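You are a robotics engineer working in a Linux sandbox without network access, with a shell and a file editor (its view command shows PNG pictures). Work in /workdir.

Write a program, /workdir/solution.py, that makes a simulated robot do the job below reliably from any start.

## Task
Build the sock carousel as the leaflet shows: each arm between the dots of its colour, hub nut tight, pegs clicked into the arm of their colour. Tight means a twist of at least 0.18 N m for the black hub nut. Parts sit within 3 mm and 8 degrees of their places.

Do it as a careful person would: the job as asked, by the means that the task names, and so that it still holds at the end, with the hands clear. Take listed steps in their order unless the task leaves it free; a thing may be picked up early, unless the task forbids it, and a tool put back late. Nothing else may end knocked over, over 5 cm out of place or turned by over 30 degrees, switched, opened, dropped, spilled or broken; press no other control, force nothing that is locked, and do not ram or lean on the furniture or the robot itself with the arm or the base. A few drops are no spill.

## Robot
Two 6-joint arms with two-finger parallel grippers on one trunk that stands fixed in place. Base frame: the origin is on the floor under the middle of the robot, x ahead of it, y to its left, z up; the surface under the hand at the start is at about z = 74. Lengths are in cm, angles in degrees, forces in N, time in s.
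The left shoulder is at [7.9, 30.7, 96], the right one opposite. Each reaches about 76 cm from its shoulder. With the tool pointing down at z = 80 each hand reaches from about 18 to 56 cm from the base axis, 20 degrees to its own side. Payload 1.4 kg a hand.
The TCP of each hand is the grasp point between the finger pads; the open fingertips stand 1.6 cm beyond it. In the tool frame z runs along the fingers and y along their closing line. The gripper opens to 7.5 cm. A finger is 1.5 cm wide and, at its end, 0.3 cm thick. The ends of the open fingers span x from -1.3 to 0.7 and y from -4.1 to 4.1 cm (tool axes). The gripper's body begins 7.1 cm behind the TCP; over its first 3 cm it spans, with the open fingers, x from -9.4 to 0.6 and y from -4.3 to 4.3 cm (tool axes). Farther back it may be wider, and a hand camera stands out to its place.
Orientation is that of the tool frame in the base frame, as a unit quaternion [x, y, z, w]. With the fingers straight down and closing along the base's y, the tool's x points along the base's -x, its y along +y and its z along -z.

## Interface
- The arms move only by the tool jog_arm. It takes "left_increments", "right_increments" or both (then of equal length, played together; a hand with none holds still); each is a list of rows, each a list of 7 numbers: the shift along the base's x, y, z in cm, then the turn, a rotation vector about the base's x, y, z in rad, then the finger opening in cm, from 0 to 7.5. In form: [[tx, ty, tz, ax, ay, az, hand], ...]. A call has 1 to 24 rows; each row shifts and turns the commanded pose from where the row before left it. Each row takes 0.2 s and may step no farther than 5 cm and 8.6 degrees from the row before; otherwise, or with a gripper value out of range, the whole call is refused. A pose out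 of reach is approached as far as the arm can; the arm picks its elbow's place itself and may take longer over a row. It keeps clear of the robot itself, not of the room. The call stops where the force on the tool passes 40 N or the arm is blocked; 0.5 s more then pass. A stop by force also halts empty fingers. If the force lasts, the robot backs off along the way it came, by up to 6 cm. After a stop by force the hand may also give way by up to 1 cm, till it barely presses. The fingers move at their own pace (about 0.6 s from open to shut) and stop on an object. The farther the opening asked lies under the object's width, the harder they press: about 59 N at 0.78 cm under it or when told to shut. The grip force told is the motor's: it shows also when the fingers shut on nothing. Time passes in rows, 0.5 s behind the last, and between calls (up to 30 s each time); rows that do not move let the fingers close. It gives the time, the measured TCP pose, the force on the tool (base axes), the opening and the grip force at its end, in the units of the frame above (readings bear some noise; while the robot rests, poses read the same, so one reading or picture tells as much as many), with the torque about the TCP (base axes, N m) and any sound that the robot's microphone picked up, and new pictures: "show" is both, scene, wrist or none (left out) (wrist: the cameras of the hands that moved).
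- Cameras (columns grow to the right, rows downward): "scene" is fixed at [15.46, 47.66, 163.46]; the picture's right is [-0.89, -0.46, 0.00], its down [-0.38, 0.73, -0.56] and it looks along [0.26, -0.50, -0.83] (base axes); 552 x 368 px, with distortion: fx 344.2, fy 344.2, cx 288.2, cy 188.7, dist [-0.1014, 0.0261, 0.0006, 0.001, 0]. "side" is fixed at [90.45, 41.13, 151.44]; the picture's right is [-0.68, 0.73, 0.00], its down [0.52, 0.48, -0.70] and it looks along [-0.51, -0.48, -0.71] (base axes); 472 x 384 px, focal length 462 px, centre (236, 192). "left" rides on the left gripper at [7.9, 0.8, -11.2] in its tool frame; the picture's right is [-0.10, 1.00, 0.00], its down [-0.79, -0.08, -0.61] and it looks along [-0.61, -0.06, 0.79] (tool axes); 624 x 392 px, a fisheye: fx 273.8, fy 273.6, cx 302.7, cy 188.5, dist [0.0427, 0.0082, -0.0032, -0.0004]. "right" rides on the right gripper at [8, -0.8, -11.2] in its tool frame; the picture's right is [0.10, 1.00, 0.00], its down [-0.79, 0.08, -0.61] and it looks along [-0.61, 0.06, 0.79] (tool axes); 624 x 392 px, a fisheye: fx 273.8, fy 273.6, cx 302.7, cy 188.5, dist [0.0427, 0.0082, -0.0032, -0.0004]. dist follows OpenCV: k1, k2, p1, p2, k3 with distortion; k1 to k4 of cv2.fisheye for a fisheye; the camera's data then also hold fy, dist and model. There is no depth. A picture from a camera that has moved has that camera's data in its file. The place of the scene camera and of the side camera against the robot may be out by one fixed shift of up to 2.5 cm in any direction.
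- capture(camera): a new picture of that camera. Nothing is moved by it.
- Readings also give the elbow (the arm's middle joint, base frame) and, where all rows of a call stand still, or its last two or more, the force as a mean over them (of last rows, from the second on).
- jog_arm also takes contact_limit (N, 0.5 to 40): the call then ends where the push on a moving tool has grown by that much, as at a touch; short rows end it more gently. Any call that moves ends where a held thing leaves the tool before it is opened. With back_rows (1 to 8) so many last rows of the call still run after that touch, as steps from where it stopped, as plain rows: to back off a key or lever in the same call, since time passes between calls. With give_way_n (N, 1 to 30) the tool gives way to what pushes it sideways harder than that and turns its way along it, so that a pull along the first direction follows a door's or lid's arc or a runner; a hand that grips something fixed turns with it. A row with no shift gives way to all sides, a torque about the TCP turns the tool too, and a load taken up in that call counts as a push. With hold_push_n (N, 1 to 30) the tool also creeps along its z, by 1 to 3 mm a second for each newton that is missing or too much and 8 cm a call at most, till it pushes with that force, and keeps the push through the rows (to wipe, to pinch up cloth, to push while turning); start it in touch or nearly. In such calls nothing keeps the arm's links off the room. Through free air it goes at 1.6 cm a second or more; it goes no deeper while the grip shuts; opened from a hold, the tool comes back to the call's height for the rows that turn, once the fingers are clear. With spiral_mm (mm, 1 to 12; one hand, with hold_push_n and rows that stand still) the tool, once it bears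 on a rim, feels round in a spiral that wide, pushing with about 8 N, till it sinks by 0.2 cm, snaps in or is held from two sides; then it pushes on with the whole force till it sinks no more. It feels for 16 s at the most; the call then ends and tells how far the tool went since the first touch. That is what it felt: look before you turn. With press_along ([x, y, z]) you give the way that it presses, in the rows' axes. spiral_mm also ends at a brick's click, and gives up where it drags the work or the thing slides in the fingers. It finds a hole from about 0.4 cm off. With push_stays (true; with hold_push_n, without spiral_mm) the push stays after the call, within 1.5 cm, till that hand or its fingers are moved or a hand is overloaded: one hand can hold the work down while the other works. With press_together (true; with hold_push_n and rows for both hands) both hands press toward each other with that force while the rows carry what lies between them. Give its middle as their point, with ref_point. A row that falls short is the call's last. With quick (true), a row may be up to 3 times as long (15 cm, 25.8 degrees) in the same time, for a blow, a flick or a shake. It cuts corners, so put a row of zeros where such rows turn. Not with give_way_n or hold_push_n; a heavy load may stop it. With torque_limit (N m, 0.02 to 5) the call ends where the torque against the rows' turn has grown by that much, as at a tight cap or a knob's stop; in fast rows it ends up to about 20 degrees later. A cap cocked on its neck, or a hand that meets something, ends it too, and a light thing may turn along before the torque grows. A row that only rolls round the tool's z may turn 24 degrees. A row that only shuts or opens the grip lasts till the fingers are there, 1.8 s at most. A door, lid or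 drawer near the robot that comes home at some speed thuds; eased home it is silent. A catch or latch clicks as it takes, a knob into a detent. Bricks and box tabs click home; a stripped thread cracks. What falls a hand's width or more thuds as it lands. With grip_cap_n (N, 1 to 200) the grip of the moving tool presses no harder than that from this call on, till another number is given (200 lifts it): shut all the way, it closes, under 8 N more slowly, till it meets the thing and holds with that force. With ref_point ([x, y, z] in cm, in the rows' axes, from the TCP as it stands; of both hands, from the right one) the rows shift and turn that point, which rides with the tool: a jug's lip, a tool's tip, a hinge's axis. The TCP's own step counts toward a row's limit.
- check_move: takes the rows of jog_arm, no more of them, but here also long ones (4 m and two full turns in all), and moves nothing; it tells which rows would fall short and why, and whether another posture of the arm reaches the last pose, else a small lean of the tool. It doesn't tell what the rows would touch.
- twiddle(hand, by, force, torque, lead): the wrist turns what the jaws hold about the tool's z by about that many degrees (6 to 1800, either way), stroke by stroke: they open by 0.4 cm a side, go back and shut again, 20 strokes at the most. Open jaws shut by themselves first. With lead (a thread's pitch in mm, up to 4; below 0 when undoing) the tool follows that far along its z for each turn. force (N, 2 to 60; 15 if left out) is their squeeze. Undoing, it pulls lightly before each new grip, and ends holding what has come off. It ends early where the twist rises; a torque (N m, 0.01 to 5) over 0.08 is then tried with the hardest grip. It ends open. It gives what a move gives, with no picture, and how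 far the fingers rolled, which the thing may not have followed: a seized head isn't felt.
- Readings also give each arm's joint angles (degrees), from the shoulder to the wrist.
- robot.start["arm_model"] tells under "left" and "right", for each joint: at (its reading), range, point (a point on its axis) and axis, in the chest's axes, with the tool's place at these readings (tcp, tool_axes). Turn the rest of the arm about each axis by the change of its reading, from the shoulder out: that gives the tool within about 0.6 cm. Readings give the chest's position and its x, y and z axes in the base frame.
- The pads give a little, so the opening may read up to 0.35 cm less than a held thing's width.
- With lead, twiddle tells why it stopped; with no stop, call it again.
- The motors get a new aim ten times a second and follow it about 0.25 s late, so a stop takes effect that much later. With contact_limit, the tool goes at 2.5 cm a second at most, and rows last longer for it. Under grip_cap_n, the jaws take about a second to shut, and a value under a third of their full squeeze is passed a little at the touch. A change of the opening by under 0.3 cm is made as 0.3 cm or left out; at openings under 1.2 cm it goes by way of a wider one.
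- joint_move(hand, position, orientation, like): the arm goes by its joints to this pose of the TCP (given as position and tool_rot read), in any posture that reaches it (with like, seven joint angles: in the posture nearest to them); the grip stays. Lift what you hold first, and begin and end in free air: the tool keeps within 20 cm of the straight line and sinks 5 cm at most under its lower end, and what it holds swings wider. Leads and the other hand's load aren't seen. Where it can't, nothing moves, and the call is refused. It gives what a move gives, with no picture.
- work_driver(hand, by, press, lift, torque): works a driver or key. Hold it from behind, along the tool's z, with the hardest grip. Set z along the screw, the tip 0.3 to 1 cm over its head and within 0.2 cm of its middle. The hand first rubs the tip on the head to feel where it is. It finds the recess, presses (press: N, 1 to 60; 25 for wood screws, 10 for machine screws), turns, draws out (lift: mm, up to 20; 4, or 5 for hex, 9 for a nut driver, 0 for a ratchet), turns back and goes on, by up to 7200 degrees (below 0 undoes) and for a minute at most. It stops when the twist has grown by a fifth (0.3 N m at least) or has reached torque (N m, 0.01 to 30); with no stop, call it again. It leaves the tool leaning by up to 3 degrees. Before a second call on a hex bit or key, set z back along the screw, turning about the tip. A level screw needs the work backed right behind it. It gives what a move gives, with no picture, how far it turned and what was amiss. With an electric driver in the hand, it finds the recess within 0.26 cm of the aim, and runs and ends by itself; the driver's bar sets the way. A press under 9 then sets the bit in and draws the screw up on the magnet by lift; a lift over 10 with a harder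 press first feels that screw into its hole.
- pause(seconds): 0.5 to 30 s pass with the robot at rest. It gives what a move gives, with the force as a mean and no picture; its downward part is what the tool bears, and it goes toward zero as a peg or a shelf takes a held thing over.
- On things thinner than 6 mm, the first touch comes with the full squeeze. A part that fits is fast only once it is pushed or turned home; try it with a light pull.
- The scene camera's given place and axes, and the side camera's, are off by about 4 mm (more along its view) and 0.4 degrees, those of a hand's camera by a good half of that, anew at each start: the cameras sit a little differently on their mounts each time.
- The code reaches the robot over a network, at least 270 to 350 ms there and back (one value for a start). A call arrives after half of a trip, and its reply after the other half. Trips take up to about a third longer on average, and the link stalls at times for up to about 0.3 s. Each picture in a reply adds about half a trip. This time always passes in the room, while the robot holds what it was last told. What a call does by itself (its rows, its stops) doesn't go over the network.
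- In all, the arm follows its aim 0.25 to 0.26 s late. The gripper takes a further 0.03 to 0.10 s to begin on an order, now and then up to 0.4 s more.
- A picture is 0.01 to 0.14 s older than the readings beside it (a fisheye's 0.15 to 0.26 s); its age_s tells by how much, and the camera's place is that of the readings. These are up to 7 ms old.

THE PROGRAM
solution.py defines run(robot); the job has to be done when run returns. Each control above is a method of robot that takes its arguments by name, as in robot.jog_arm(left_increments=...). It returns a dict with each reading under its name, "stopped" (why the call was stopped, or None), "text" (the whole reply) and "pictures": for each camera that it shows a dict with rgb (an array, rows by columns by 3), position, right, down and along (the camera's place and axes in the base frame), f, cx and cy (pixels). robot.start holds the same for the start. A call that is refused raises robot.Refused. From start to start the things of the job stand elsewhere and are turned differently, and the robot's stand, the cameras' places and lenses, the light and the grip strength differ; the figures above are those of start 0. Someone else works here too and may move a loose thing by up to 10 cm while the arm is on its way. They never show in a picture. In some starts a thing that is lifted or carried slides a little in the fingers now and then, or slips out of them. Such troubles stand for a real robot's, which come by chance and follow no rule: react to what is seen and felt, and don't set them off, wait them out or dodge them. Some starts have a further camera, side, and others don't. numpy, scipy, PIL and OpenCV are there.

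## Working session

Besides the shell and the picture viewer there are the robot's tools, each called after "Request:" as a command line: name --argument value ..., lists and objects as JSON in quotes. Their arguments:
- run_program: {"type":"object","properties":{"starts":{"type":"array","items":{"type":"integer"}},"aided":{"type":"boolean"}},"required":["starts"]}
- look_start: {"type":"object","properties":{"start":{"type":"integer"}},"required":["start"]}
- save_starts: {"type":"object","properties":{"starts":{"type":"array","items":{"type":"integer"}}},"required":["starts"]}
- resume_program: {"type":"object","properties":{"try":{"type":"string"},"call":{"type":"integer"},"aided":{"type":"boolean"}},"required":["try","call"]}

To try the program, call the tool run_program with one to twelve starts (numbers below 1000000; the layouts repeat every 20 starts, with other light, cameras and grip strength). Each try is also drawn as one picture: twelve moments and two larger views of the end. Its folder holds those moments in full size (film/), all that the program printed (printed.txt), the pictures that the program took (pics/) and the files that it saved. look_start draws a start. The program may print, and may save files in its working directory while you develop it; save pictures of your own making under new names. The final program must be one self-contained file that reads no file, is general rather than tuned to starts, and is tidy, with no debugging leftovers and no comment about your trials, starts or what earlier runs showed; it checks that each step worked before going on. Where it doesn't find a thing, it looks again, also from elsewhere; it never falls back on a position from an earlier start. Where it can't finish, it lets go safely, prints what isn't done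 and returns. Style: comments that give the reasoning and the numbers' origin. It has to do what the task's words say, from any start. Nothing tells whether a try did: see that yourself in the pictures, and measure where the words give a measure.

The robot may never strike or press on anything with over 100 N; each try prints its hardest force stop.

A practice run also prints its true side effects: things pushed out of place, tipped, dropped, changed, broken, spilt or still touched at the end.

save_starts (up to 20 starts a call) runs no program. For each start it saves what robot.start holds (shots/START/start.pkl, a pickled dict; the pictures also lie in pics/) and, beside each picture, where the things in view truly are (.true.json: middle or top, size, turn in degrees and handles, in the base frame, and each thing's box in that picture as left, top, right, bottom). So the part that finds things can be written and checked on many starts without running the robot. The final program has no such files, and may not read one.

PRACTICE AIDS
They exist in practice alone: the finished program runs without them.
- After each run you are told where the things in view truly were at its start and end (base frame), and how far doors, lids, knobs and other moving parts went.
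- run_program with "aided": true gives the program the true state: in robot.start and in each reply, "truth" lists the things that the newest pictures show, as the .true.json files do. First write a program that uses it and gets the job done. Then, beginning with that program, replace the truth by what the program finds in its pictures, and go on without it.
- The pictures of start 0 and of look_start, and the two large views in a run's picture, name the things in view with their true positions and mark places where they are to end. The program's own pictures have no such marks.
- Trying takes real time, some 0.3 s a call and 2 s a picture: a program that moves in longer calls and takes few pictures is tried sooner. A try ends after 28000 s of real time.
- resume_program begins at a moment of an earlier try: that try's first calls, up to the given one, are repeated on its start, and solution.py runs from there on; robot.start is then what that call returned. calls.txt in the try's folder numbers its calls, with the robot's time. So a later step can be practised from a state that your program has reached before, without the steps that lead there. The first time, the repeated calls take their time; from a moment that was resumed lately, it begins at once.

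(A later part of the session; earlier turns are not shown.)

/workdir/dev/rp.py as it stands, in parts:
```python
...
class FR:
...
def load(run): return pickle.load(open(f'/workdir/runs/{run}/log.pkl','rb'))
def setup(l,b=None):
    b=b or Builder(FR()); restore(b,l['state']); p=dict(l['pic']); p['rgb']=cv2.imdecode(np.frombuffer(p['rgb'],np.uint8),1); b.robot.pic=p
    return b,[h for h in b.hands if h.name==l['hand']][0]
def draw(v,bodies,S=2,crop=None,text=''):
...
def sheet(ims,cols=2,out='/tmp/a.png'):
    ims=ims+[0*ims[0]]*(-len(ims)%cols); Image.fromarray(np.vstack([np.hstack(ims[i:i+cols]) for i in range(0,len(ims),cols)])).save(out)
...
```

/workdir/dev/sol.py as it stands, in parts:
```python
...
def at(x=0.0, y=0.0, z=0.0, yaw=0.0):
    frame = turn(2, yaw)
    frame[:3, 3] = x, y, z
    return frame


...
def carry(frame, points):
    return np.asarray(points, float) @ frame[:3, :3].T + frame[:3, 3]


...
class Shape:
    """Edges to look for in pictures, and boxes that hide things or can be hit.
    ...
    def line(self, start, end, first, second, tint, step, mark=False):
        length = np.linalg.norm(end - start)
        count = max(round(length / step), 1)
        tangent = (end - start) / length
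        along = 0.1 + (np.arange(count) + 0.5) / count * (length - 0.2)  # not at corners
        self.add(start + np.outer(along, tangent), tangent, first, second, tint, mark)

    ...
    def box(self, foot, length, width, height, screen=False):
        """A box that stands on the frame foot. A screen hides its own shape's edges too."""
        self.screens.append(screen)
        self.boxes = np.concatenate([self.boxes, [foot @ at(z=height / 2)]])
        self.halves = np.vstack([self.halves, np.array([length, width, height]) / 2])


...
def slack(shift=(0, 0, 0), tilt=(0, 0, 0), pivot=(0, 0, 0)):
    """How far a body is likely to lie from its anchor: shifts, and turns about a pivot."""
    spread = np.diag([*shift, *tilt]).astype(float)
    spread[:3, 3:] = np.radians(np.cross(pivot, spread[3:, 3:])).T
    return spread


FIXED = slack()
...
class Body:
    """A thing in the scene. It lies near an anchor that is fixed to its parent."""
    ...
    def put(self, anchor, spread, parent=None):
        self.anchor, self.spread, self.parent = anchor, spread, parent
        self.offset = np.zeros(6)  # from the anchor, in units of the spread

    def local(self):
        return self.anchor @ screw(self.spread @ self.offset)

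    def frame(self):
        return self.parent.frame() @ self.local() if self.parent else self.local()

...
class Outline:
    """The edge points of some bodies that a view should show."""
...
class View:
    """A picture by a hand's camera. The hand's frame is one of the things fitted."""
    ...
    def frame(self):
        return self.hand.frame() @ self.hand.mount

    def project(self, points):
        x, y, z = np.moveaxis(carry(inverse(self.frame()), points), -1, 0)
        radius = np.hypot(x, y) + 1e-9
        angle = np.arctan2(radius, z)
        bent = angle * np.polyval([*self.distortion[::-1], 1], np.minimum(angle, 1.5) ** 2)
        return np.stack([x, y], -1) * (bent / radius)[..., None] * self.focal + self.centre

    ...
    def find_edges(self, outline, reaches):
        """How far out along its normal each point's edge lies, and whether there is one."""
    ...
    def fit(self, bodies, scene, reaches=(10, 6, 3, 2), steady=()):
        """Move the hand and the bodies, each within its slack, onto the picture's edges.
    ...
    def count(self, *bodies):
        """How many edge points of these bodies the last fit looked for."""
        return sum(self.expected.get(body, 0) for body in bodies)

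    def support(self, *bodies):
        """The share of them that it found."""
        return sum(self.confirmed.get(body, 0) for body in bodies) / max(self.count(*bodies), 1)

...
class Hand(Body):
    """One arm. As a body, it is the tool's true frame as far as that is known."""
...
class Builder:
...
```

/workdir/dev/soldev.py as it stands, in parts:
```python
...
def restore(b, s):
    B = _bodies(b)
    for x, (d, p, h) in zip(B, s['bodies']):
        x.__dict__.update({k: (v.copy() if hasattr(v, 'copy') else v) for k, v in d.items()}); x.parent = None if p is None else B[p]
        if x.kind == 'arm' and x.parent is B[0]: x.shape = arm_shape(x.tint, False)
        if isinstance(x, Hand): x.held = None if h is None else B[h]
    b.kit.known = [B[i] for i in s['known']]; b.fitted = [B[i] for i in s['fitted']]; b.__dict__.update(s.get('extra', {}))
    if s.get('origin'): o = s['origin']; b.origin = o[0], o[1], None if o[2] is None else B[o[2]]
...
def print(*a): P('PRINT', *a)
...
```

```bash
cd /workdir/dev && sed -n 1,70p ../runs/026_start9/log.txt | cut -c1-260; python rp.py 026_start9 9,14,17,18 1.0 2
```

```text
[   0    0.0]   route room inf rows 10 top 98.2
[   1    3.1]   route room inf rows 20 top 102.5
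[   4   10.0]   located right [39.9 -6.4] -0.0014420392462048464 unknown ['yellow arm', 'red arm', 'purple arm', 'red peg', 'nut']
[   4   10.0]   route room 17.5 rows 13 top 98.8
[   6   17.2]   look2 r sup 0.98 corr [ 0.18  0.48  0.04  0.69 -0.49 -0.09] wheel [39.87 -6.46] -0.0 138/146 
[   6   17.2]   route room 15.2 rows 9 top 95.9
[   8   21.7]   look3 r sup 0.96 corr [-0.06  0.14 -0.14  0.42  0.41 -0.11] wheel [39.97 -6.45] -0.2 115/125 
[   8   21.7]   route room 15.5 rows 11 top 96.2
[   9   26.1]   route room 16.2 rows 19 top 98.9
[  11   31.7]   located left [39.91 -6.49] -0.03225366838265546 unknown ['purple arm']
[  11   31.7]   route room 17.2 rows 10 top 98.3
[  13   36.9]   look5 l sup 0.91 corr [-0.19 -0.31 -0.06 -0.11 -0.28  0.02] wheel [39.92 -6.5 ] 0.1 128/135 
[  13   36.9]   route room 15.2 rows 9 top 95.9
[  15   40.9]   look6 l sup 0.97 corr [ 0.2  -0.06 -0.   -0.37  0.33 -0.43] wheel [39.95 -6.44] 0.0 117/126 
[  15   40.9] survey [array([ 0.09,  0.32,  0.79,  1.29,  0.77,  2.06,  1.82, -0.44,  0.45]), array([-1.08,  0.21,  0.34, -1.61,  2.42, -1.81,  0.93, -1.03, -0.26])] missing [] known 25 board [39.9  -6.45 74.88] -0.045299169737822054
[  15   40.9]   shift (-0.9007269161753726+0.42279770600427025j) 0.04169375446874029 0.008895940143613624
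[  15   40.9] ==== STEP green arm
[  15   40.9]   pick left green arm lean 5 [-21.71  30.46 115.64  33.03  -7.03 -65.38]
[  15   40.9]   route room 12.3 rows 28 top 96.5
[  18   50.0]   look7 l sup 0.96 corr [-0.55  0.24 -0.03 -0.02  0.01  0.33] wheel [39.95 -6.44] 0.0 19/20 green arm 70/70 off [0. 0. 0. 0. 0. 0.] true [37.5, 19.0, 75.6] yaw -90.0 tilt 0 est-true [0.04 0.02 0.  ] -0.2
[  19   54.4]     stroke [-0.24  0.15  0.48  0.23  0.55  0.05]
[  20   54.4]   look8 l sup 0.97 corr [-0.01 -0.25 -0.05 -0.26  0.   -0.45] wheel [39.95 -6.44] 0.0 10/12 green arm 78/81 off [0. 0. 0. 0. 0. 0.] true [37.5, 19.0, 75.6] yaw -90.0 tilt 0 est-true [0.03 0.03 0.  ] -0.3
[  21   58.7]     stroke [ 0.14 -0.06 -0.09  0.05 -0.17 -0.21]
[  22   58.7]   look9 l sup 0.95 corr [ 0.02  0.02 -0.02 -0.06  0.03 -0.05] wheel [39.95 -6.44] 0.0 4/4 green arm 74/81 off [0. 0. 0. 0. 0. 0.] true [37.5, 19.0, 75.6] yaw -90.0 tilt 0 est-true [0.02 0.04 0.  ] -0.4
[  22   58.7]   settled [ 0.16 -0.06 -0.1  -0.01 -0.14 -0.12] q [-21.51  29.07 112.79  37.27  -6.67 -65.92] lag [ 0.37  1.38  0.87 -1.54  0.86  0.68]
[  24   62.8]   width 0.0
[  26   65.3]   width 3.41
[  26   65.3] PRINT the green arm is not between the fingers
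[  26   65.3] ==== STEP green arm
[  26   65.3]   pick left green arm lean 5 [-21.51  31.37 114.    33.88  -6.71 -65.8 ]
[  26   65.3]   route room 3.3 rows 9 top 82.2
[  28   68.3]   look10 l sup 0.81 corr [-0.01  0.21 -0.05  0.21 -0.05  0.55] wheel [39.95 -6.44] 0.0 15/17 green arm 6/81 off [0. 0. 0. 0. 0. 0.] true [38.9, 19.0, 75.6] yaw -87.0 tilt 0 est-true [-1.38  0.04  0.  ] -3.4
[  28   68.3] PRINT the green arm is not where it was
[  28   68.3] ==== STEP green arm
[  28   68.3]   pick left green arm lean 5 [-20.79  33.63 109.87  35.55  -6.85 -63.54]
[  28   68.3]   route room 2.0 rows 6 top 82.3
[  30   71.7]   look11 l sup 0.92 corr [-0.13 -0.12  0.1  -0.03 -0.08 -0.46] wheel [39.95 -6.44] 0.0 20/24 green arm 76/81 off [0. 0. 0. 0. 0. 0.] true [38.9, 19.0, 75.6] yaw -87.0 tilt 0 est-true [-0.05  0.04  0.  ] 0.1
[  31   76.1]     stroke [-0.35  0.16  0.5   0.37  0.27  0.14]
[  32   76.1]   look12 l sup 0.95 corr [ 0.05 -0.08 -0.03 -0.13  0.26  0.05] wheel [39.95 -6.44] 0.0 10/12 green arm 77/81 off [0. 0. 0. 0. 0. 0.] true [38.9, 19.0, 75.6] yaw -87.0 tilt 0 est-true [-0.02  0.05  0.  ] 0.1
[  33   80.5]     stroke [ 0.22 -0.03 -0.18 -0.3   0.11 -0.28]
[  34   80.5]   look13 l sup 0.94 corr [ 0.03 -0.01  0.02 -0.02 -0.22  0.08] wheel [39.95 -6.44] 0.0 8/8 green arm 70/81 off [0. 0. 0. 0. 0. 0.] true [38.9, 19.0, 75.6] yaw -87.0 tilt 0 est-true [-0.04  0.03  0.  ] -0.0
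[  35   84.7]     stroke [ 0.04  0.06 -0.01 -0.08  0.14  0.19]
[  36   84.7]   look14 l sup 0.96 corr [-0.02 -0.01 -0.01 -0.04  0.08 -0.09] wheel [39.95 -6.44] 0.0 6/8 green arm 78/81 off [0. 0. 0. 0. 0. 0.] true [38.9, 19.0, 75.6] yaw -87.0 tilt 0 est-true [-0.04  0.04  0.  ] 0.1
[  36   84.7]   settled [ 0.02  0.05 -0.02 -0.12  0.23 -0.02] q [-20.35  31.33 108.86  39.07  -6.83 -63.6 ] lag [ 0.42  1.44  0.58 -1.12  0.77  0.68]
[  38   88.9]   width 0.0
[  40   91.4]   width 3.41
[  40   91.4] PRINT the green arm is not between the fingers
[  40   91.4] ==== STEP green arm
[  40   91.4]   pick left green arm lean 5 [-20.52  33.65 110.09  35.34  -6.63 -63.42]
[  40   91.4]   route room 2.3 rows 11 top 83.7
[  42   94.9]   look15 l sup 0.94 corr [0.   0.04 0.01 0.09 0.06 0.07] wheel [39.95 -6.44] 0.0 18/22 green arm 68/70 off [0. 0. 0. 0. 0. 0.] true [39.0, 19.0, 75.6] yaw -87.0 tilt 0 est-true [0.03 0.07 0.  ] 0.0
[  43   99.2]     stroke [-0.27  0.2   0.33 -0.1   0.2  -0.05]
[  44   99.2]   look16 l sup 0.96 corr [ 0.   -0.03  0.01 -0.02 -0.06 -0.03] wheel [39.95 -6.44] 0.0 10/11 green arm 78/81 off [0. 0. 0. 0. 0. 0.] true [39.0, 19.0, 75.6] yaw -87.0 tilt 0 est-true [0.03 0.08 0.  ] -0.0
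[  45  103.6]     stroke [ 0.15 -0.01  0.12  0.2   0.15 -0.02]
[  46  103.6]   look17 l sup 0.95 corr [-0.   -0.02 -0.02 -0.1   0.   -0.06] wheel [39.95 -6.44] 0.0 10/10 green arm 73/81 off [0. 0. 0. 0. 0. 0.] true [39.0, 19.0, 75.6] yaw -87.0 tilt 0 est-true [0.01 0.07 0.  ] -0.2
[  46  103.6]   settled [ 0.17 -0.02  0.09  0.1   0.16  0.08] q [-20.35  31.7  107.92  39.66  -6.58 -63.76] lag [ 0.23  1.61  0.1  -0.59  1.03  0.91]
[  48  108.0]   width 1.27
[  49  108.0]   look18 l sup 0.97 corr [ 0.03 -0.   -0.    0.02 -0.06  0.14] wheel [39.95 -6.44] 0.0 0/0 green arm 43/43 off [0. 0. 0. 0. 0. 0.] true [39.6, 19.1, 75.6] yaw -87.0 tilt 0 est-true [-0.   -0.03 -0.01] -0.3
[  50  110.2]   route room 2.1 rows 13 top 84.5
[  52  114.1]   look19 l sup 0.96 corr [ 0.03  0.47 -0.23  0.62  0.01  0.37] wheel [39.9  -6.43] 0.0 177/184 green arm 41/44 off [-0.    0.   -0.    0.03  0.03  0.  ] true [38.8, 2.0, 81.1] yaw -90.0 tilt 1 est-true [-0.05  0.06 -0.06] 0.0
[  53  118.4]     stroke [-0.09  0.16  0.65 -0.08  0.14 -0.16]
[  54  118.4]   look20 l sup 0.97 corr [-0.01 -0.33  0.18 -0.17 -0.09 -0.29] wheel [39.9  -6.42] 0.0 168/172 green arm 41/44 off [-0.   -0.   -0.   -0.03  0.01  0.  ] true [38.9, 1.7, 78.8] yaw -90.0 tilt 0 est-true [-0.    0.04 -0.06] -0.3
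[  55  122.8]     stroke [-0.12  0.03 -0.11  0.05  0.13  0.07]
[  56  126.4]     stroke [ 0.11 -0.03  0.1   0.14 -0.12  0.  ]
[  57  130.1]     stroke [0.13 0.08 0.02 0.14 0.05 0.15]
[  58  133.8]     stroke [-0.15 -0.04 -0.02  0.13 -0.12 -0.07]
[  59  137.4]     stroke [ 0.09  0.1  -0.17 -0.02 -0.27  0.18]
[  60  141.0]     stroke [ 0.15  0.06  0.02 -0.18  0.04 -0.08]
[  61  144.7]     stroke [-0.04 -0.08 -0.02 -0.03  0.21  0.07]
[  62  144.7]   look21 l sup 0.97 corr [ 0.03 -0.01 -0.   -0.05 -0.01 -0.03] wheel [39.91 -6.42] 0.1 159/166 green arm 44/45 off [-0.    0.   -0.01  0.01 -0.01 -0.  ] true [39.0, 1.8, 78.0] yaw -90.0 tilt 0 est-true [-0.02  0.02 -0.12] 0.2
```

View /tmp/a.png

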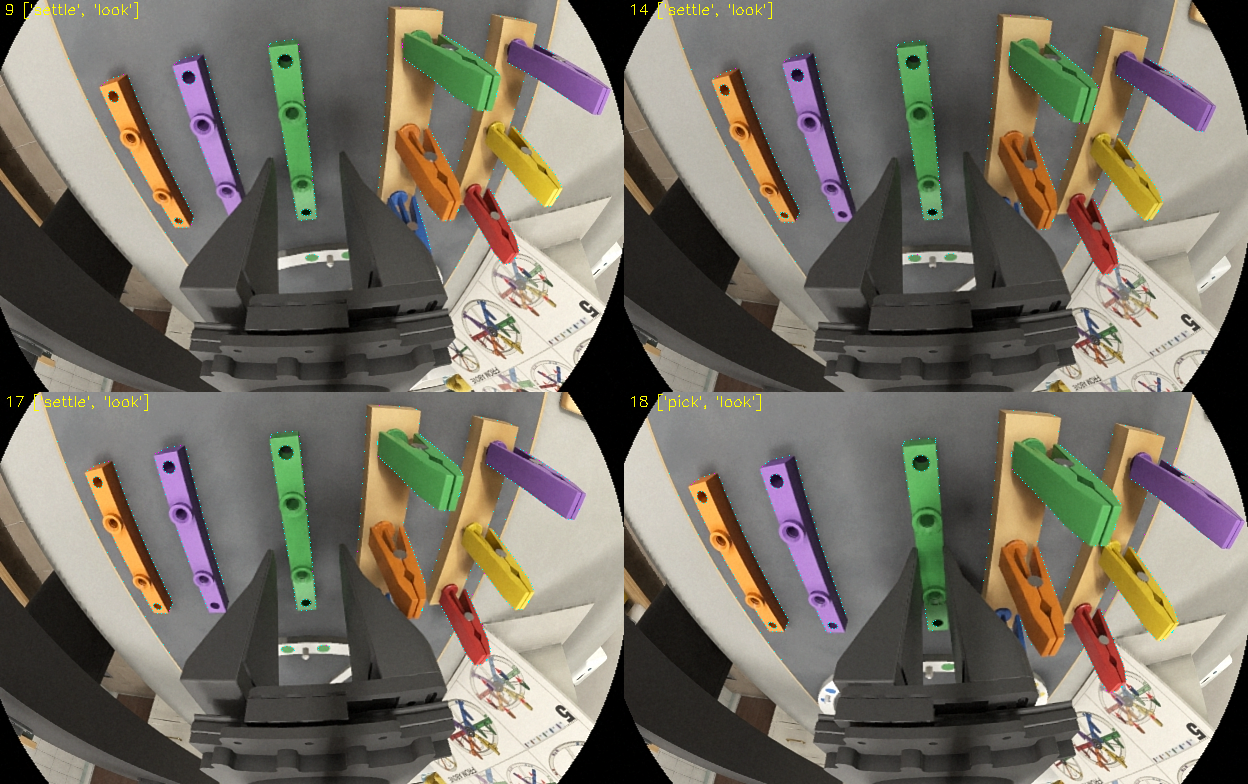

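```bash
cd /workdir/dev && ls ../shots | tr '\n' ' '; cat > f1.py <<'E'
from rp import *
ims=[]
for s in (0,9,5,16):
    st=pickle.load(open(f'/workdir/shots/{s}/start.pkl','rb'))
    for h in ('left','right'):
        im=np.asarray(st['pictures'][h]['rgb'])
        ims.append(cv2.resize(im[130:340,140:480],None,fx=1.8,fy=1.8,interpolation=cv2.INTER_CUBIC))
sheet(ims,2)
E
python f1.py; grep -n "" ../runs/026_start9/calls.txt | sed -n 20,26p | cut -c1-250
```

```text
0 1 10 11 12 13 14 15 16 17 18 19 2 3 4 5 6 7 8 9 20:20 54.8 s capture
21:21 58.7 s jog_arm
22:22 59.0 s capture
23:23 61.4 s jog_arm
24:24 62.8 s jog_arm
25:25 63.9 s jog_arm
26:26 65.3 s jog_arm
```

View /tmp/a.png

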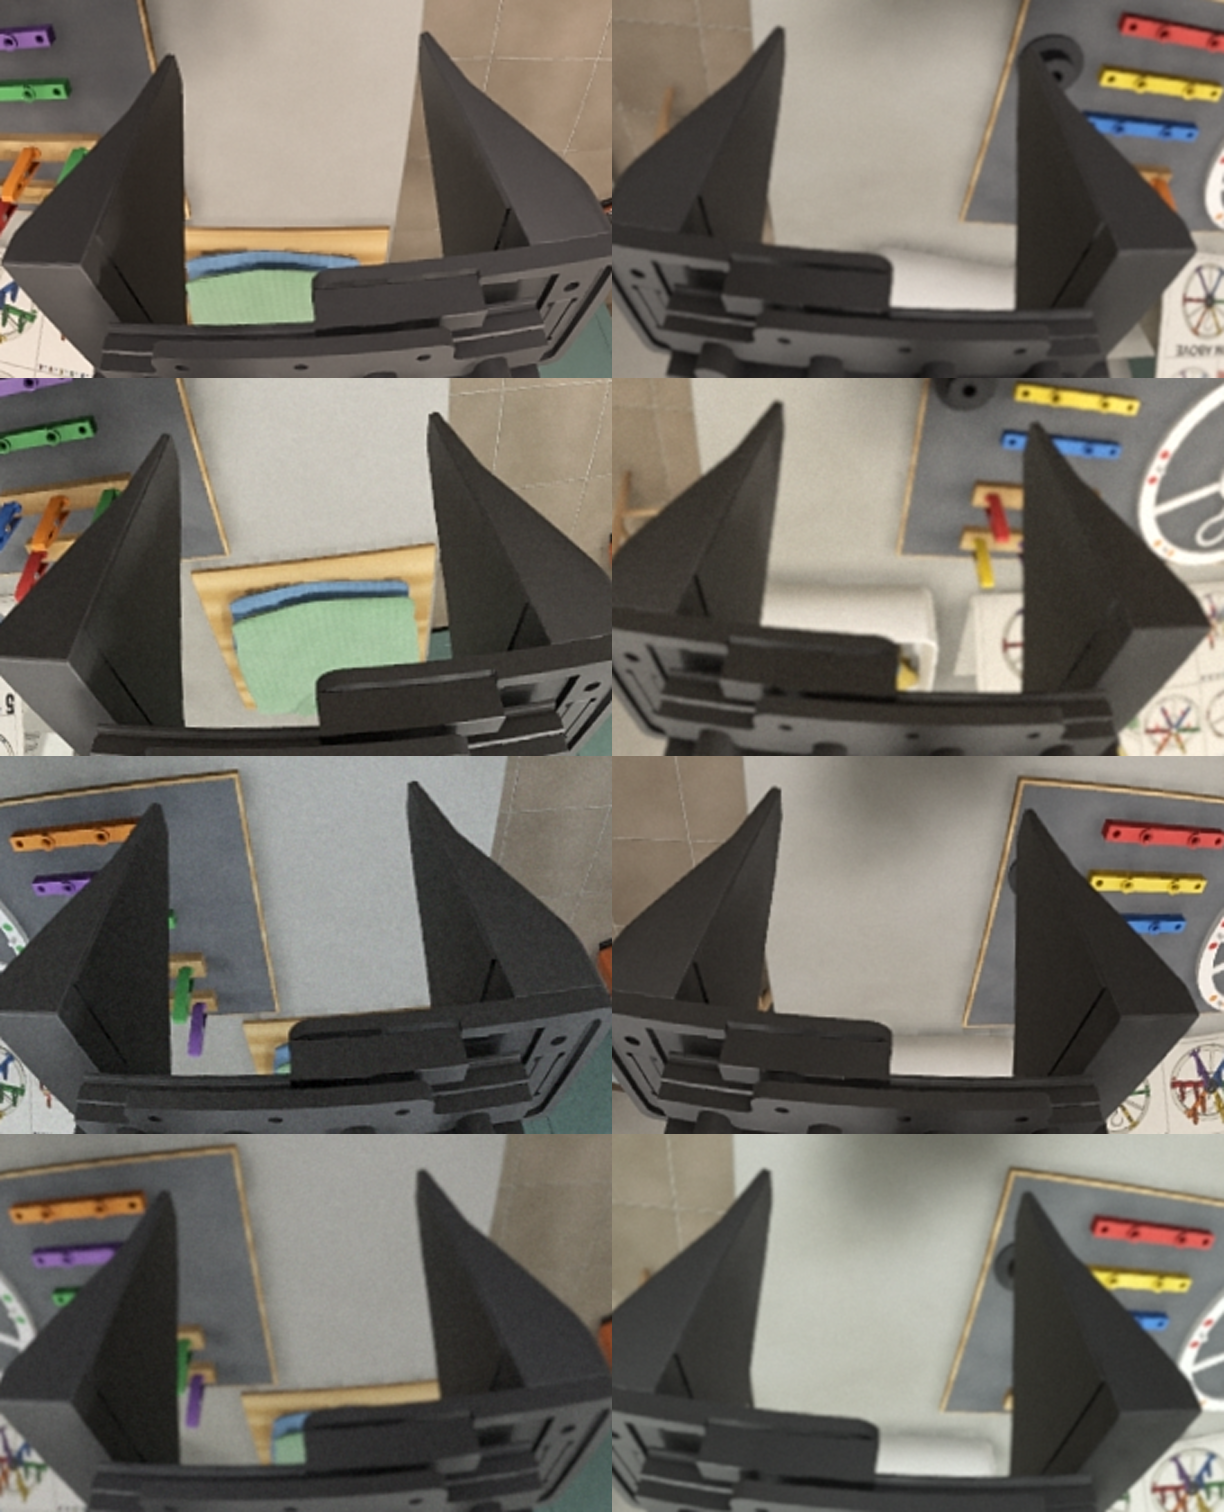

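```bash
cd /workdir/dev && cat src/p[1-9].py > sol.py && cat > f2.py <<'E'
from rp import *
from scipy.optimize import least_squares
def fshape(p, width=7.5):
    xb0,xb1,y0,y1,z1,y2,xb2,zb=p
    sh=Shape()
    for s in (1,-1):
        def P(x,y,z): return np.array([x,s*(width/2+y),z])
        out=np.array([0,s,0.])
        for a,b,n in ((P(0.6,0,1.6),P(xb0,0,1.6),-out),(P(xb0,0,1.6),P(xb2,0,zb),-out),(P(xb2,0,zb),P(xb1,0,-3.2),-out),(P(.6,y0,1.6),P(.6,y1,z1),out),(P(.6,y1,z1),P(.6,y2,-4),out)):
            sh.line(a,b,n,n,'dark',0.2,True)
    sh.box(at(),.01,.01,.01)
    return sh
V=[]
class R: pass
for s in range(20):
    st=pickle.load(open(f'/workdir/shots/{s}/start.pkl','rb'))
    r=R(); r.start=st
    for hn in ('left','right'):
        h=Hand(r,hn); v=View(st['pictures'][hn],h); v.free[1:-1]=99; h.put(h.frame(),FIXED); V.append((s,h,v))
p=np.array([-0.9,-3.8,0.3,0.75,-0.9,2.0,-2.3,-0.8])
def fitall(p):
    out=[]
    for s,h,v in V:
        f=Body('fingers','dark',fshape(p,h.width)); f.put(at(),slack((.4,.4,.4),(.25,.25,.25),h.mount[:3,3]),h)
        v.fit([f],[f],(20,14,10,6,3,2)); o=Outline(v,[f],[f]); off,fo=v.find_edges(o,np.full(len(o.points),3))
        out.append((f,o.pixels+off[:,None]*o.normals,o.normals,fo,len(o.points)))
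    return out
for it in range(4):
    F=fitall(p)
    # joint refinement: model + mounts
    segs=[]
    def model(p,w,ref):
        xb0,xb1,y0,y1,z1,y2,xb2,zb=p; pts=[]; k=0
        for s in (1,-1):
            def P(x,y,z): return np.array([x,s*(w/2+y),z])
            for a,b in ((P(0.6,0,1.6),P(xb0,0,1.6)),(P(xb0,0,1.6),P(xb2,0,zb)),(P(xb2,0,zb),P(xb1,0,-3.2)),(P(.6,y0,1.6),P(.6,y1,z1)),(P(.6,y1,z1),P(.6,y2,-4))):
                L=np.linalg.norm(b-a)
                if ref is None or len(ref)<=k: n=max(round(L/.2),1); ref.append((0.1+(np.arange(n)+.5)/n*(L-.2))/L)
                pts.append(a+np.outer(ref[k],b-a)); k+=1
        return np.vstack(pts)
    ref=[]; model(p,7.49,ref)
    def res(x):
        q=x[:8]; r=[]
        for i,((s,h,v),(f,px,n,fo,N)) in enumerate(zip(V,F)):
            f.offset=x[8+6*i:14+6*i]; pts=model(q,h.width,ref)
            if N!=len(pts): r.append(f.offset); continue
            m=((v.project(carry(f.frame(),pts))-px)*n).sum(1)*fo/0.6; r+= [m/np.sqrt(1+(m/1.5)**2),f.offset]
        return np.concatenate(r+[(q-p)*.3])
    x=np.r_[p,np.concatenate([f[0].offset for f in F])]
    x=least_squares(res,x,max_nfev=6).x; p=x[:8]; print(p)
F=fitall(p)
T=np.array([f[0].local()[:3,3] for f in F]); 
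for (s,h,v),f in zip(V,F): print(s,h.name,(f[0].spread@f[0].offset),'%.2f'%v.support(f[0]),v.count(f[0]))
print(T.mean(0),T.std(0),T[::2].mean(0),T[1::2].mean(0))
sheet([draw(V[i][2],[F[i][0]],2,(150,130,460,300)) for i in (0,1,18,19,10,11)],2)
E
time python f2.py
```

```text
[-0.84 -4.09  0.14  0.65 -1.33  1.77 -3.03 -1.53]
[-0.83 -4.1   0.12  0.65 -1.38  1.75 -2.59 -0.79]
[-0.77 -4.11  0.12  0.65 -1.38  1.74 -2.13 -0.09]
[-0.7  -4.11  0.12  0.66 -1.37  1.75 -1.88  0.29]
0 left [ 0.18  0.28 -0.13  0.37 -0.01 -0.28] 0.95 130
0 right [ 0.12  0.04  0.36 -0.04  0.03  0.02] 0.83 130
1 left [ 0.38  0.32 -0.53 -0.1   0.13  0.03] 0.96 130
1 right [ 0.26 -0.28  0.23  0.17  0.14  0.05] 0.88 130
2 left [ 0.04  0.23  0.06  0.11 -0.03 -0.19] 0.95 130
2 right [ 0.3   0.04 -0.19  0.08  0.02  0.05] 0.95 130
3 left [ 0.2   0.09 -0.21  0.12 -0.07 -0.1 ] 0.95 130
3 right [ 0.12  0.13 -0.12  0.07  0.05  0.12] 0.92 130
4 left [ 0.25 -0.09 -0.11  0.22  0.03 -0.12] 0.77 130
4 right [ 0.18  0.19 -0.25 -0.11  0.04  0.13] 0.85 130
5 left [ 0.49 -0.13 -0.18  0.12  0.07 -0.04] 0.95 130
5 right [ 0.11 -0.05  0.16  0.08 -0.01 -0.02] 0.83 130
6 left [ 0.41  0.17  0.02 -0.07  0.02  0.03] 0.95 130
6 right [ 0.08  0.24  0.29 -0.11  0.04  0.11] 0.94 130
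7 left [ 0.19  0.18  0.02  0.12  0.12 -0.08] 0.96 130
7 right [ 0.05 -0.12 -0.02  0.35  0.12 -0.07] 0.96 130
8 left [ 0.21  0.14 -0.04  0.08  0.06 -0.12] 0.74 130
8 right [ 0.13 -0.3  -0.2   0.02 -0.08  0.03] 0.88 130
9 left [ 0.5   0.37 -0.75 -0.04  0.06  0.03] 0.96 130
9 right [ 0.44  0.09  0.08  0.14  0.09 -0.02] 0.95 130
10 left [ 0.02  0.08 -0.1   0.07 -0.01 -0.04] 0.69 130
10 right [ 0.63  0.05 -0.24  0.04  0.04  0.02] 0.77 130
11 left [ 0.55  0.4  -0.25 -0.05 -0.   -0.01] 0.89 130
11 right [ 0.06 -0.1  -0.02 -0.07 -0.08  0.01] 0.92 130
12 left [ 0.28  0.12 -0.29  0.17 -0.03 -0.18] 0.94 130
12 right [ 0.02 -0.01 -0.09 -0.04  0.15  0.06] 0.95 130
13 left [ 0.01  0.11  0.13  0.12 -0.08 -0.07] 0.99 130
13 right [ 0.24 -0.25 -0.21  0.01 -0.01  0.09] 0.92 130
14 left [ 0.16  0.03  0.21  0.34 -0.01 -0.21] 0.97 130
14 right [ 0.05 -0.02 -0.05 -0.11 -0.08  0.17] 0.92 130
15 left [ 0.05 -0.04  0.08  0.21 -0.03 -0.11] 0.94 130
15 right [-0.13 -0.07  0.08  0.03  0.01  0.07] 0.82 130
16 left [ 0.17  0.15 -0.28  0.05 -0.2  -0.06] 0.94 130
16 right [ 0.19 -0.21 -0.35 -0.18 -0.08  0.23] 0.91 130
17 left [ 0.46 -0.16 -0.28  0.1  -0.    0.03] 0.92 130
17 right [ 0.34 -0.11 -0.05  0.1  -0.14 -0.01] 0.96 130
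18 left [ 0.38  0.27 -0.07  0.06 -0.02 -0.13] 0.92 130
18 right [ 0.09  0.14 -0.17 -0.02 -0.14 -0.05] 0.90 130
19 left [ 0.34  0.15 -0.02 -0.02 -0.09  0.02] 0.97 130
19 right [ 0.1   0.07  0.02  0.02 -0.01  0.12] 0.93 130
[ 0.22  0.05 -0.09] [0.17 0.17 0.21] [ 0.26  0.13 -0.14] [ 0.17 -0.03 -0.04]
real	0m54.166s
user	0m58.759s
sys	0m0.699s
```

View /tmp/a.png

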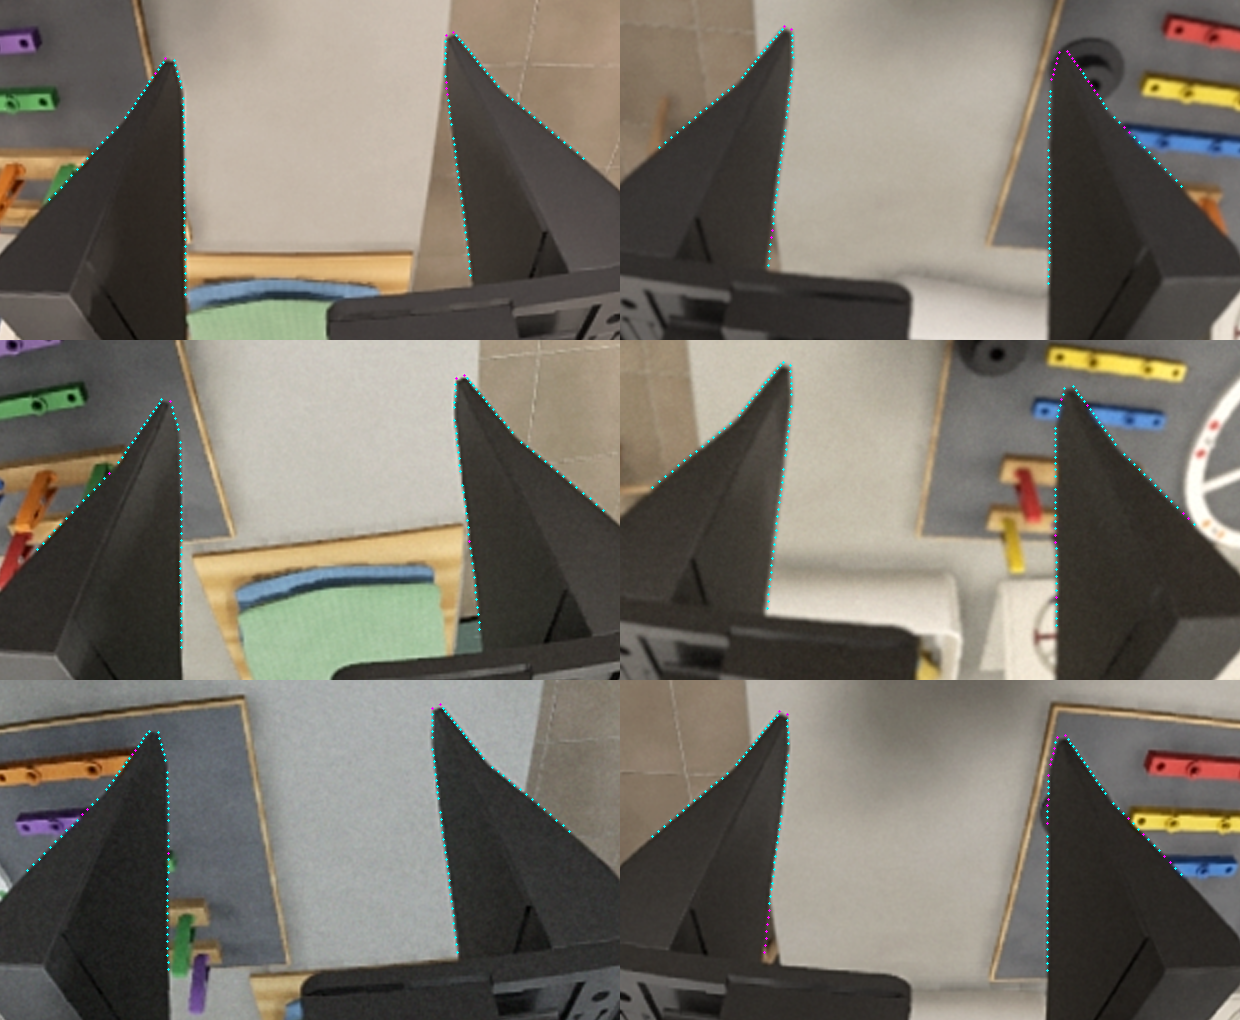

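```bash
cd /workdir/dev && cat > f3.py <<'E'
from rp import *
def fshape(width=7.5):
    sh=Shape()
    for s in (1,-1):
        c=np.array([(-3.9,0,-3.3),(-0.65,0,1.5),(0.82,0,1.5),(0.82,0.12,1.5),(0.82,0.66,-1.46),(0.82,1.75,-4.09)]); c=(c+[0,width/2,0])*[1,s,1]
        for i in (0,1,3,4):
            n=np.array([0,s*(1 if i>2 else -1),0.]); sh.line(c[i],c[i+1],n,n,'dark',0.2,True)
    sh.box(at(),.01,.01,.01)
    return sh
class R: pass
def cal(h,pic):
    v=View(pic,h); v.free[1:-1]=99; h.put(h.frame(),FIXED)
    f=Body('fingers','dark',fshape(h.width)); f.put(at(),slack((.3,.3,.3)),h)
    v.fit([f],[f],(20,14,10,6,3,2)); return f.local()[:3,3],v.support(f)
A=[]
for s in range(20):
    st=pickle.load(open(f'/workdir/shots/{s}/start.pkl','rb')); r=R(); r.start=st
    try: D=load(f'026_start{s}')
    except Exception: D=None
    for hn in ('right','left'):
        h=Hand(r,hn); t,su=cal(h,st['pictures'][hn]); A.append(t); out=f'{s} {hn} {t} {su:.2f}'
        if D:
            b=Builder(FR()); restore(b,D['last']); m=[x for x in b.hands if x.name==hn][0].mount
            out+=f' recentred y {(h.mount[1,3]-m[1,3]):.2f}'
            for l in [l for l in D['log'] if l['hand']==hn][:3]:
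                b,h2=setup(l); h2.mount=h.mount
                if h2.width>7.3: t,su=cal(h2,b.robot.pic); out+=f' {t}'
        print(out)
A=np.array(A); print(A.mean(0),A.std(0),A[::2].mean(0),A[1::2].mean(0))
E
time python f3.py
```

```text
0 right [-0.11  0.04  0.49] 0.83 recentred y 0.05 [-0.1   0.03  0.45] [-0.11  0.03  0.45] [-0.1   0.03  0.44]
0 left [-0.06  0.31  0.02] 0.92 recentred y 0.13 [-0.06  0.31  0.  ] [-0.06  0.31 -0.01] [-0.07  0.31  0.05]
1 right [ 0.03 -0.28  0.35] 0.88 recentred y -0.30 [ 0.03 -0.28  0.32] [ 0.02 -0.28  0.35] [ 0.03 -0.28  0.32]
1 left [ 0.14  0.31 -0.4 ] 0.97 recentred y 0.24 [ 0.15  0.31 -0.4 ] [ 0.14  0.31 -0.4 ] [ 0.14  0.31 -0.39]
2 right [ 0.06  0.03 -0.07] 0.92 recentred y 0.03 [ 0.06  0.03 -0.1 ] [ 0.06  0.03 -0.05] [ 0.06  0.03 -0.09]
2 left [-0.2   0.25  0.19] 0.96 recentred y 0.20 [-0.19  0.24  0.18] [-0.2   0.25  0.19] [-0.2   0.25  0.21]
3 right [-0.12  0.13  0.  ] 0.92 recentred y 0.13 [-0.11  0.12 -0.02] [-0.12  0.12  0.  ] [-0.12  0.12 -0.01]
3 left [-0.03  0.1  -0.08] 0.93 recentred y 0.06 [-0.02  0.1  -0.12] [-0.02  0.1  -0.1 ] [-0.03  0.1  -0.1 ]
4 right [-0.06  0.18 -0.13] 0.84 recentred y 0.19 [-0.07  0.17 -0.11] [-0.07  0.17 -0.11] [-0.06  0.17 -0.12]
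4 left [ 0.01 -0.08 -0.  ] 0.80 recentred y -0.09 [ 0.01 -0.08 -0.02] [ 0.01 -0.08  0.01] [ 0.01 -0.08 -0.01]
5 right [-0.13 -0.05  0.29] 0.83
5 left [ 0.25 -0.13 -0.05] 0.93
6 right [-0.16  0.24  0.43] 0.94 recentred y 0.24 [-0.16  0.23  0.42] [-0.15  0.23  0.39] [-0.16  0.23  0.41]
6 left [0.18 0.16 0.14] 0.95 recentred y 0.13 [0.19 0.16 0.13] [0.18 0.17 0.11] [0.18 0.17 0.14]
7 right [-0.19 -0.11  0.12] 0.93 recentred y -0.12 [-0.18 -0.11  0.1 ] [-0.19 -0.11  0.13] [-0.19 -0.11  0.07]
7 left [-0.04  0.19  0.14] 0.98 recentred y 0.09 [-0.05  0.19  0.15] [-0.04  0.19  0.14] [-0.05  0.19  0.15]
8 right [-0.1  -0.3  -0.08] 0.87 recentred y -0.27 [-0.1  -0.3  -0.08] [-0.11 -0.3  -0.07] [-0.1  -0.3  -0.09]
8 left [-0.03  0.15  0.1 ] 0.75 recentred y 0.11 [-0.03  0.16  0.07] [-0.04  0.16  0.1 ] [-0.03  0.15  0.06]
9 right [0.21 0.09 0.19] 0.93 recentred y 0.08 [0.21 0.09 0.17] [0.21 0.09 0.19] [0.21 0.09 0.17]
9 left [ 0.27  0.37 -0.63] 0.95 recentred y 0.34 [ 0.27  0.37 -0.64] [ 0.27  0.37 -0.64] [ 0.27  0.37 -0.64]
10 right [ 0.39  0.05 -0.12] 0.76
10 left [-0.22  0.09  0.02] 0.70
11 right [-0.17 -0.11  0.1 ] 0.92
11 left [ 0.32  0.39 -0.13] 0.89
12 right [-0.21 -0.02  0.02] 0.95
12 left [ 0.05  0.14 -0.14] 0.93
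13 right [ 0.   -0.25 -0.09] 0.92 recentred y -0.28 [ 0.   -0.25 -0.09] [-0.   -0.25 -0.09] [ 0.   -0.25 -0.1 ]
13 left [-0.22  0.12  0.26] 0.98 recentred y 0.07 [-0.21  0.12  0.23] [-0.22  0.12  0.25] [-0.21  0.11  0.25]
14 right [-0.18 -0.03  0.09] 0.92
14 left [-0.08  0.04  0.36] 0.94
15 right [-0.36 -0.07  0.21] 0.82
15 left [-0.18 -0.03  0.22] 0.94
16 right [-0.05 -0.22 -0.19] 0.88 recentred y -0.10 [-0.04 -0.23 -0.22] [-0.06 -0.23 -0.2 ] [-0.05 -0.22 -0.21]
16 left [-0.05  0.16 -0.15] 0.92 recentred y 0.12 [-0.05  0.16 -0.16] [-0.06  0.16 -0.13] [-0.05  0.16 -0.17]
17 right [ 0.11 -0.11  0.07] 0.96
17 left [ 0.23 -0.15 -0.15] 0.92
18 right [-0.14  0.14 -0.04] 0.89
18 left [0.14 0.28 0.06] 0.93
19 right [-0.14  0.06  0.14] 0.92 recentred y 0.07 [-0.13  0.07  0.12] [-0.13  0.06  0.13] [-0.13  0.06  0.12]
19 left [0.11 0.15 0.1 ] 0.95 recentred y 0.07 [0.11 0.15 0.08] [0.11 0.15 0.09] [0.11 0.15 0.08]
[-0.02  0.06  0.04] [0.17 0.17 0.21] [-0.07 -0.03  0.09] [ 0.03  0.14 -0.01]
real	0m11.260s
user	0m10.903s
sys	0m0.552s
```

```bash
cd /workdir/dev && grep -n -B6 -A3 "was stopped" ../runs/026_start8/log.txt | cut -c1-250 | head -30; grep -h "pressed" ../runs/026_*/log.txt | awk '{for(i=1;i<=NF;i++) if($i=="calls") print $(i-1), $(i+1)}' | sort | uniq -c; cat > m1.py <<'E'
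from rp import *
for s in (0,1,2,3,4,6,7,8,9,13,16,19):
    D=load(f'026_start{s}'); last={}
    for l in D['log']:
        for t in l['truth'] or []:
            k=t['name']; c=np.array(t.get('centre',t.get('top',[0,0,0])),float)
            if 'swi' in k:
                continue
            if k in last and np.linalg.norm(c-last[k][0])>0.8 and abs(c[2]-last[k][0][2])<0.25 and (c[2]<75.9 or 'arm' not in k): print(s,l['n'],k,last[k][0],last[k][1],'->',c,t.get('yaw'),l['where'])
            last[k]=c,t.get('yaw')
print(sorted(last))
E
python m1.py | cut -c1-200
```

```text
441-[ 500 1107.0]   look137 l sup 0.95 corr [-0.1  -0.32 -0.02 -0.29  0.18 -0.51] wheel [51.13  3.7 ] -1.2 144/149 blue peg 10/10 off [ 0.    0.    0.    0.08 -0.02 -0.  ] true [45.3, 7.3, 82.1] yaw -31.0 tilt 0 est-true [ 0.04 -0.12 -0.  ] -0.4 foot
442-[ 501 1111.4]     stroke [ 0.03  0.06  0.08 -0.34  0.19  0.26]
443-[ 502 1111.4]   look138 l sup 0.94 corr [ 0.01  0.02 -0.01  0.07 -0.04  0.06] wheel [51.14  3.71] -1.2 144/148 blue peg 8/8 off [ 0.    0.   -0.    0.02 -0.01 -0.  ] true [45.5, 7.5, 81.5] yaw -31.0 tilt 0 est-true [ 0.03 -0.14 -0.05] 0.5 foot [ 
444-[ 502 1111.4]   settled [ 0.04  0.08  0.06 -0.36  0.09  0.46] q [-30.56  44.4   74.83  48.37   0.67  -2.  ] lag [ 0.3   1.86  0.63 -1.14  0.79  0.82]
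445-[ 504 1114.2]   look139 l sup 0.96 corr [ 0.02  0.01  0.06 -0.07  0.08 -0.06] wheel [51.14  3.7 ] -1.2 141/144 blue peg 2/2 off [-0.   -0.    0.   -0.01  0.    0.  ] true [45.5, 7.5, 80.5] yaw -30.0 tilt 0 est-true [ 0.05 -0.2  -0.03] -0.2 foot [
446-[ 507 1119.6]   TEXT ['heard: snap', 'stops so far: 1, the hardest at 40 N', 'stopped in row 3 (left hand): the force on the tool passed its limit at 40 N (the readings are from after the stop); the commanded pose is now the measured one']
447:[ 507 1119.6] PRINT the left hand was stopped: stopped in row 3 (left hand): the force on the tool passed its limit at 40 N (the readings are from after the stop); the commanded pose is now the measured one
448-[ 507 1119.6] ==== STEP blue peg True
449-[ 507 1119.6]   route room 3.6 rows 9 top 87.0
450-[ 508 1122.7]   TEXT ['stops so far: 1, the hardest at 40 N']
      1 True 4
     82 True 5
     28 True 6
7 52 red carousel arm [ 32.5 -41.   75.6] -90.0 -> [ 39.8 -39.4  75.6] -96.0 ['straddle', 'settle', 'look']
9 10 green carousel arm [37.5 19.  75.6] -90.0 -> [38.9 19.  75.6] -87.0 ['straddle', 'settle', 'look']
13 55 red carousel arm [ 32.5 -31.   75.6] -90.0 -> [ 39.8 -29.3  75.6] -88.0 ['straddle', 'settle', 'look']
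16 43 yellow carousel arm [ 42.5 -21.   75.6] -90.0 -> [ 49.4 -23.3  75.6] -93.0 ['straddle', 'settle', 'look']
['blue carousel arm', 'green carousel arm', 'orange carousel arm', 'purple carousel arm', 'red carousel arm', 'yellow carousel arm']
```

```bash
cd /workdir/runs && for s in 0 1 2 3 4 6 7 8 9 13 16 19; do echo "== $s"; grep -h "PRINT" 026_start$s/log.txt | cut -c1-110 | awk '{k=$0; sub(/^\[[^]]*\]/,"",k); if(k!=p) print; p=k}' | head -8; done; ls 026_start7; cat 026_start7/printed.txt | head
```

```text
== 0
[ 647 1373.8] PRINT the blue peg is not seen in the fingers
[ 699 1475.5] PRINT Not finished: the blue peg is not seen in the fingers
== 1
[  96  220.1] PRINT the purple arm does not go onto its pins
[ 153  346.7] PRINT the right hand cannot reach its aim
[ 179  419.2] PRINT the right hand does not settle
== 2
[ 462 1004.9] PRINT the right hand's picture does not fit the model
== 3
[ 160  348.8] PRINT the nut is not where it was
== 4
== 6
== 7
[ 140  305.5] PRINT the red arm is not where it was
== 8
[ 507 1119.6] PRINT the left hand was stopped: stopped in row 3 (left hand): the force on the tool passed its 
[ 509 1122.7] PRINT the left hand's picture does not fit the model
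[ 519 1151.3] PRINT the left hand's camera does not find the wheel and the board
[ 521 1158.8] PRINT the left hand's picture does not fit the model
[ 531 1187.8] PRINT the left hand's camera does not find the wheel and the board
[ 533 1195.4] PRINT the left hand's picture does not fit the model
[ 533 1195.4] PRINT Not finished: the left hand's picture does not fit the model
[ 535 1200.4] PRINT the left hand's picture does not fit the model
== 9
[  26   65.3] PRINT the green arm is not between the fingers
[  28   68.3] PRINT the green arm is not where it was
[  40   91.4] PRINT the green arm is not between the fingers
== 13
[ 161  373.0] PRINT the red arm is not where it was
[ 710 1577.1] PRINT the blue peg is not seen in the fingers
== 16
[ 116  259.4] PRINT the yellow arm is not where it was
[ 116  259.4] PRINT no way to take the yellow arm to its place
[ 116  259.4] PRINT Not finished: no way to take the yellow arm to its place
== 19
[  99  230.3] PRINT the purple arm does not go onto its pins
[ 276  613.0] PRINT the right hand cannot reach its aim
[ 395  881.5] PRINT no way to take the red arm to its place
[ 395  881.5] PRINT Not finished: no way to take the red arm to its place
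calls.txt
film
film.png
log.pkl
log.txt
pics
printed.txt
solution.py
```

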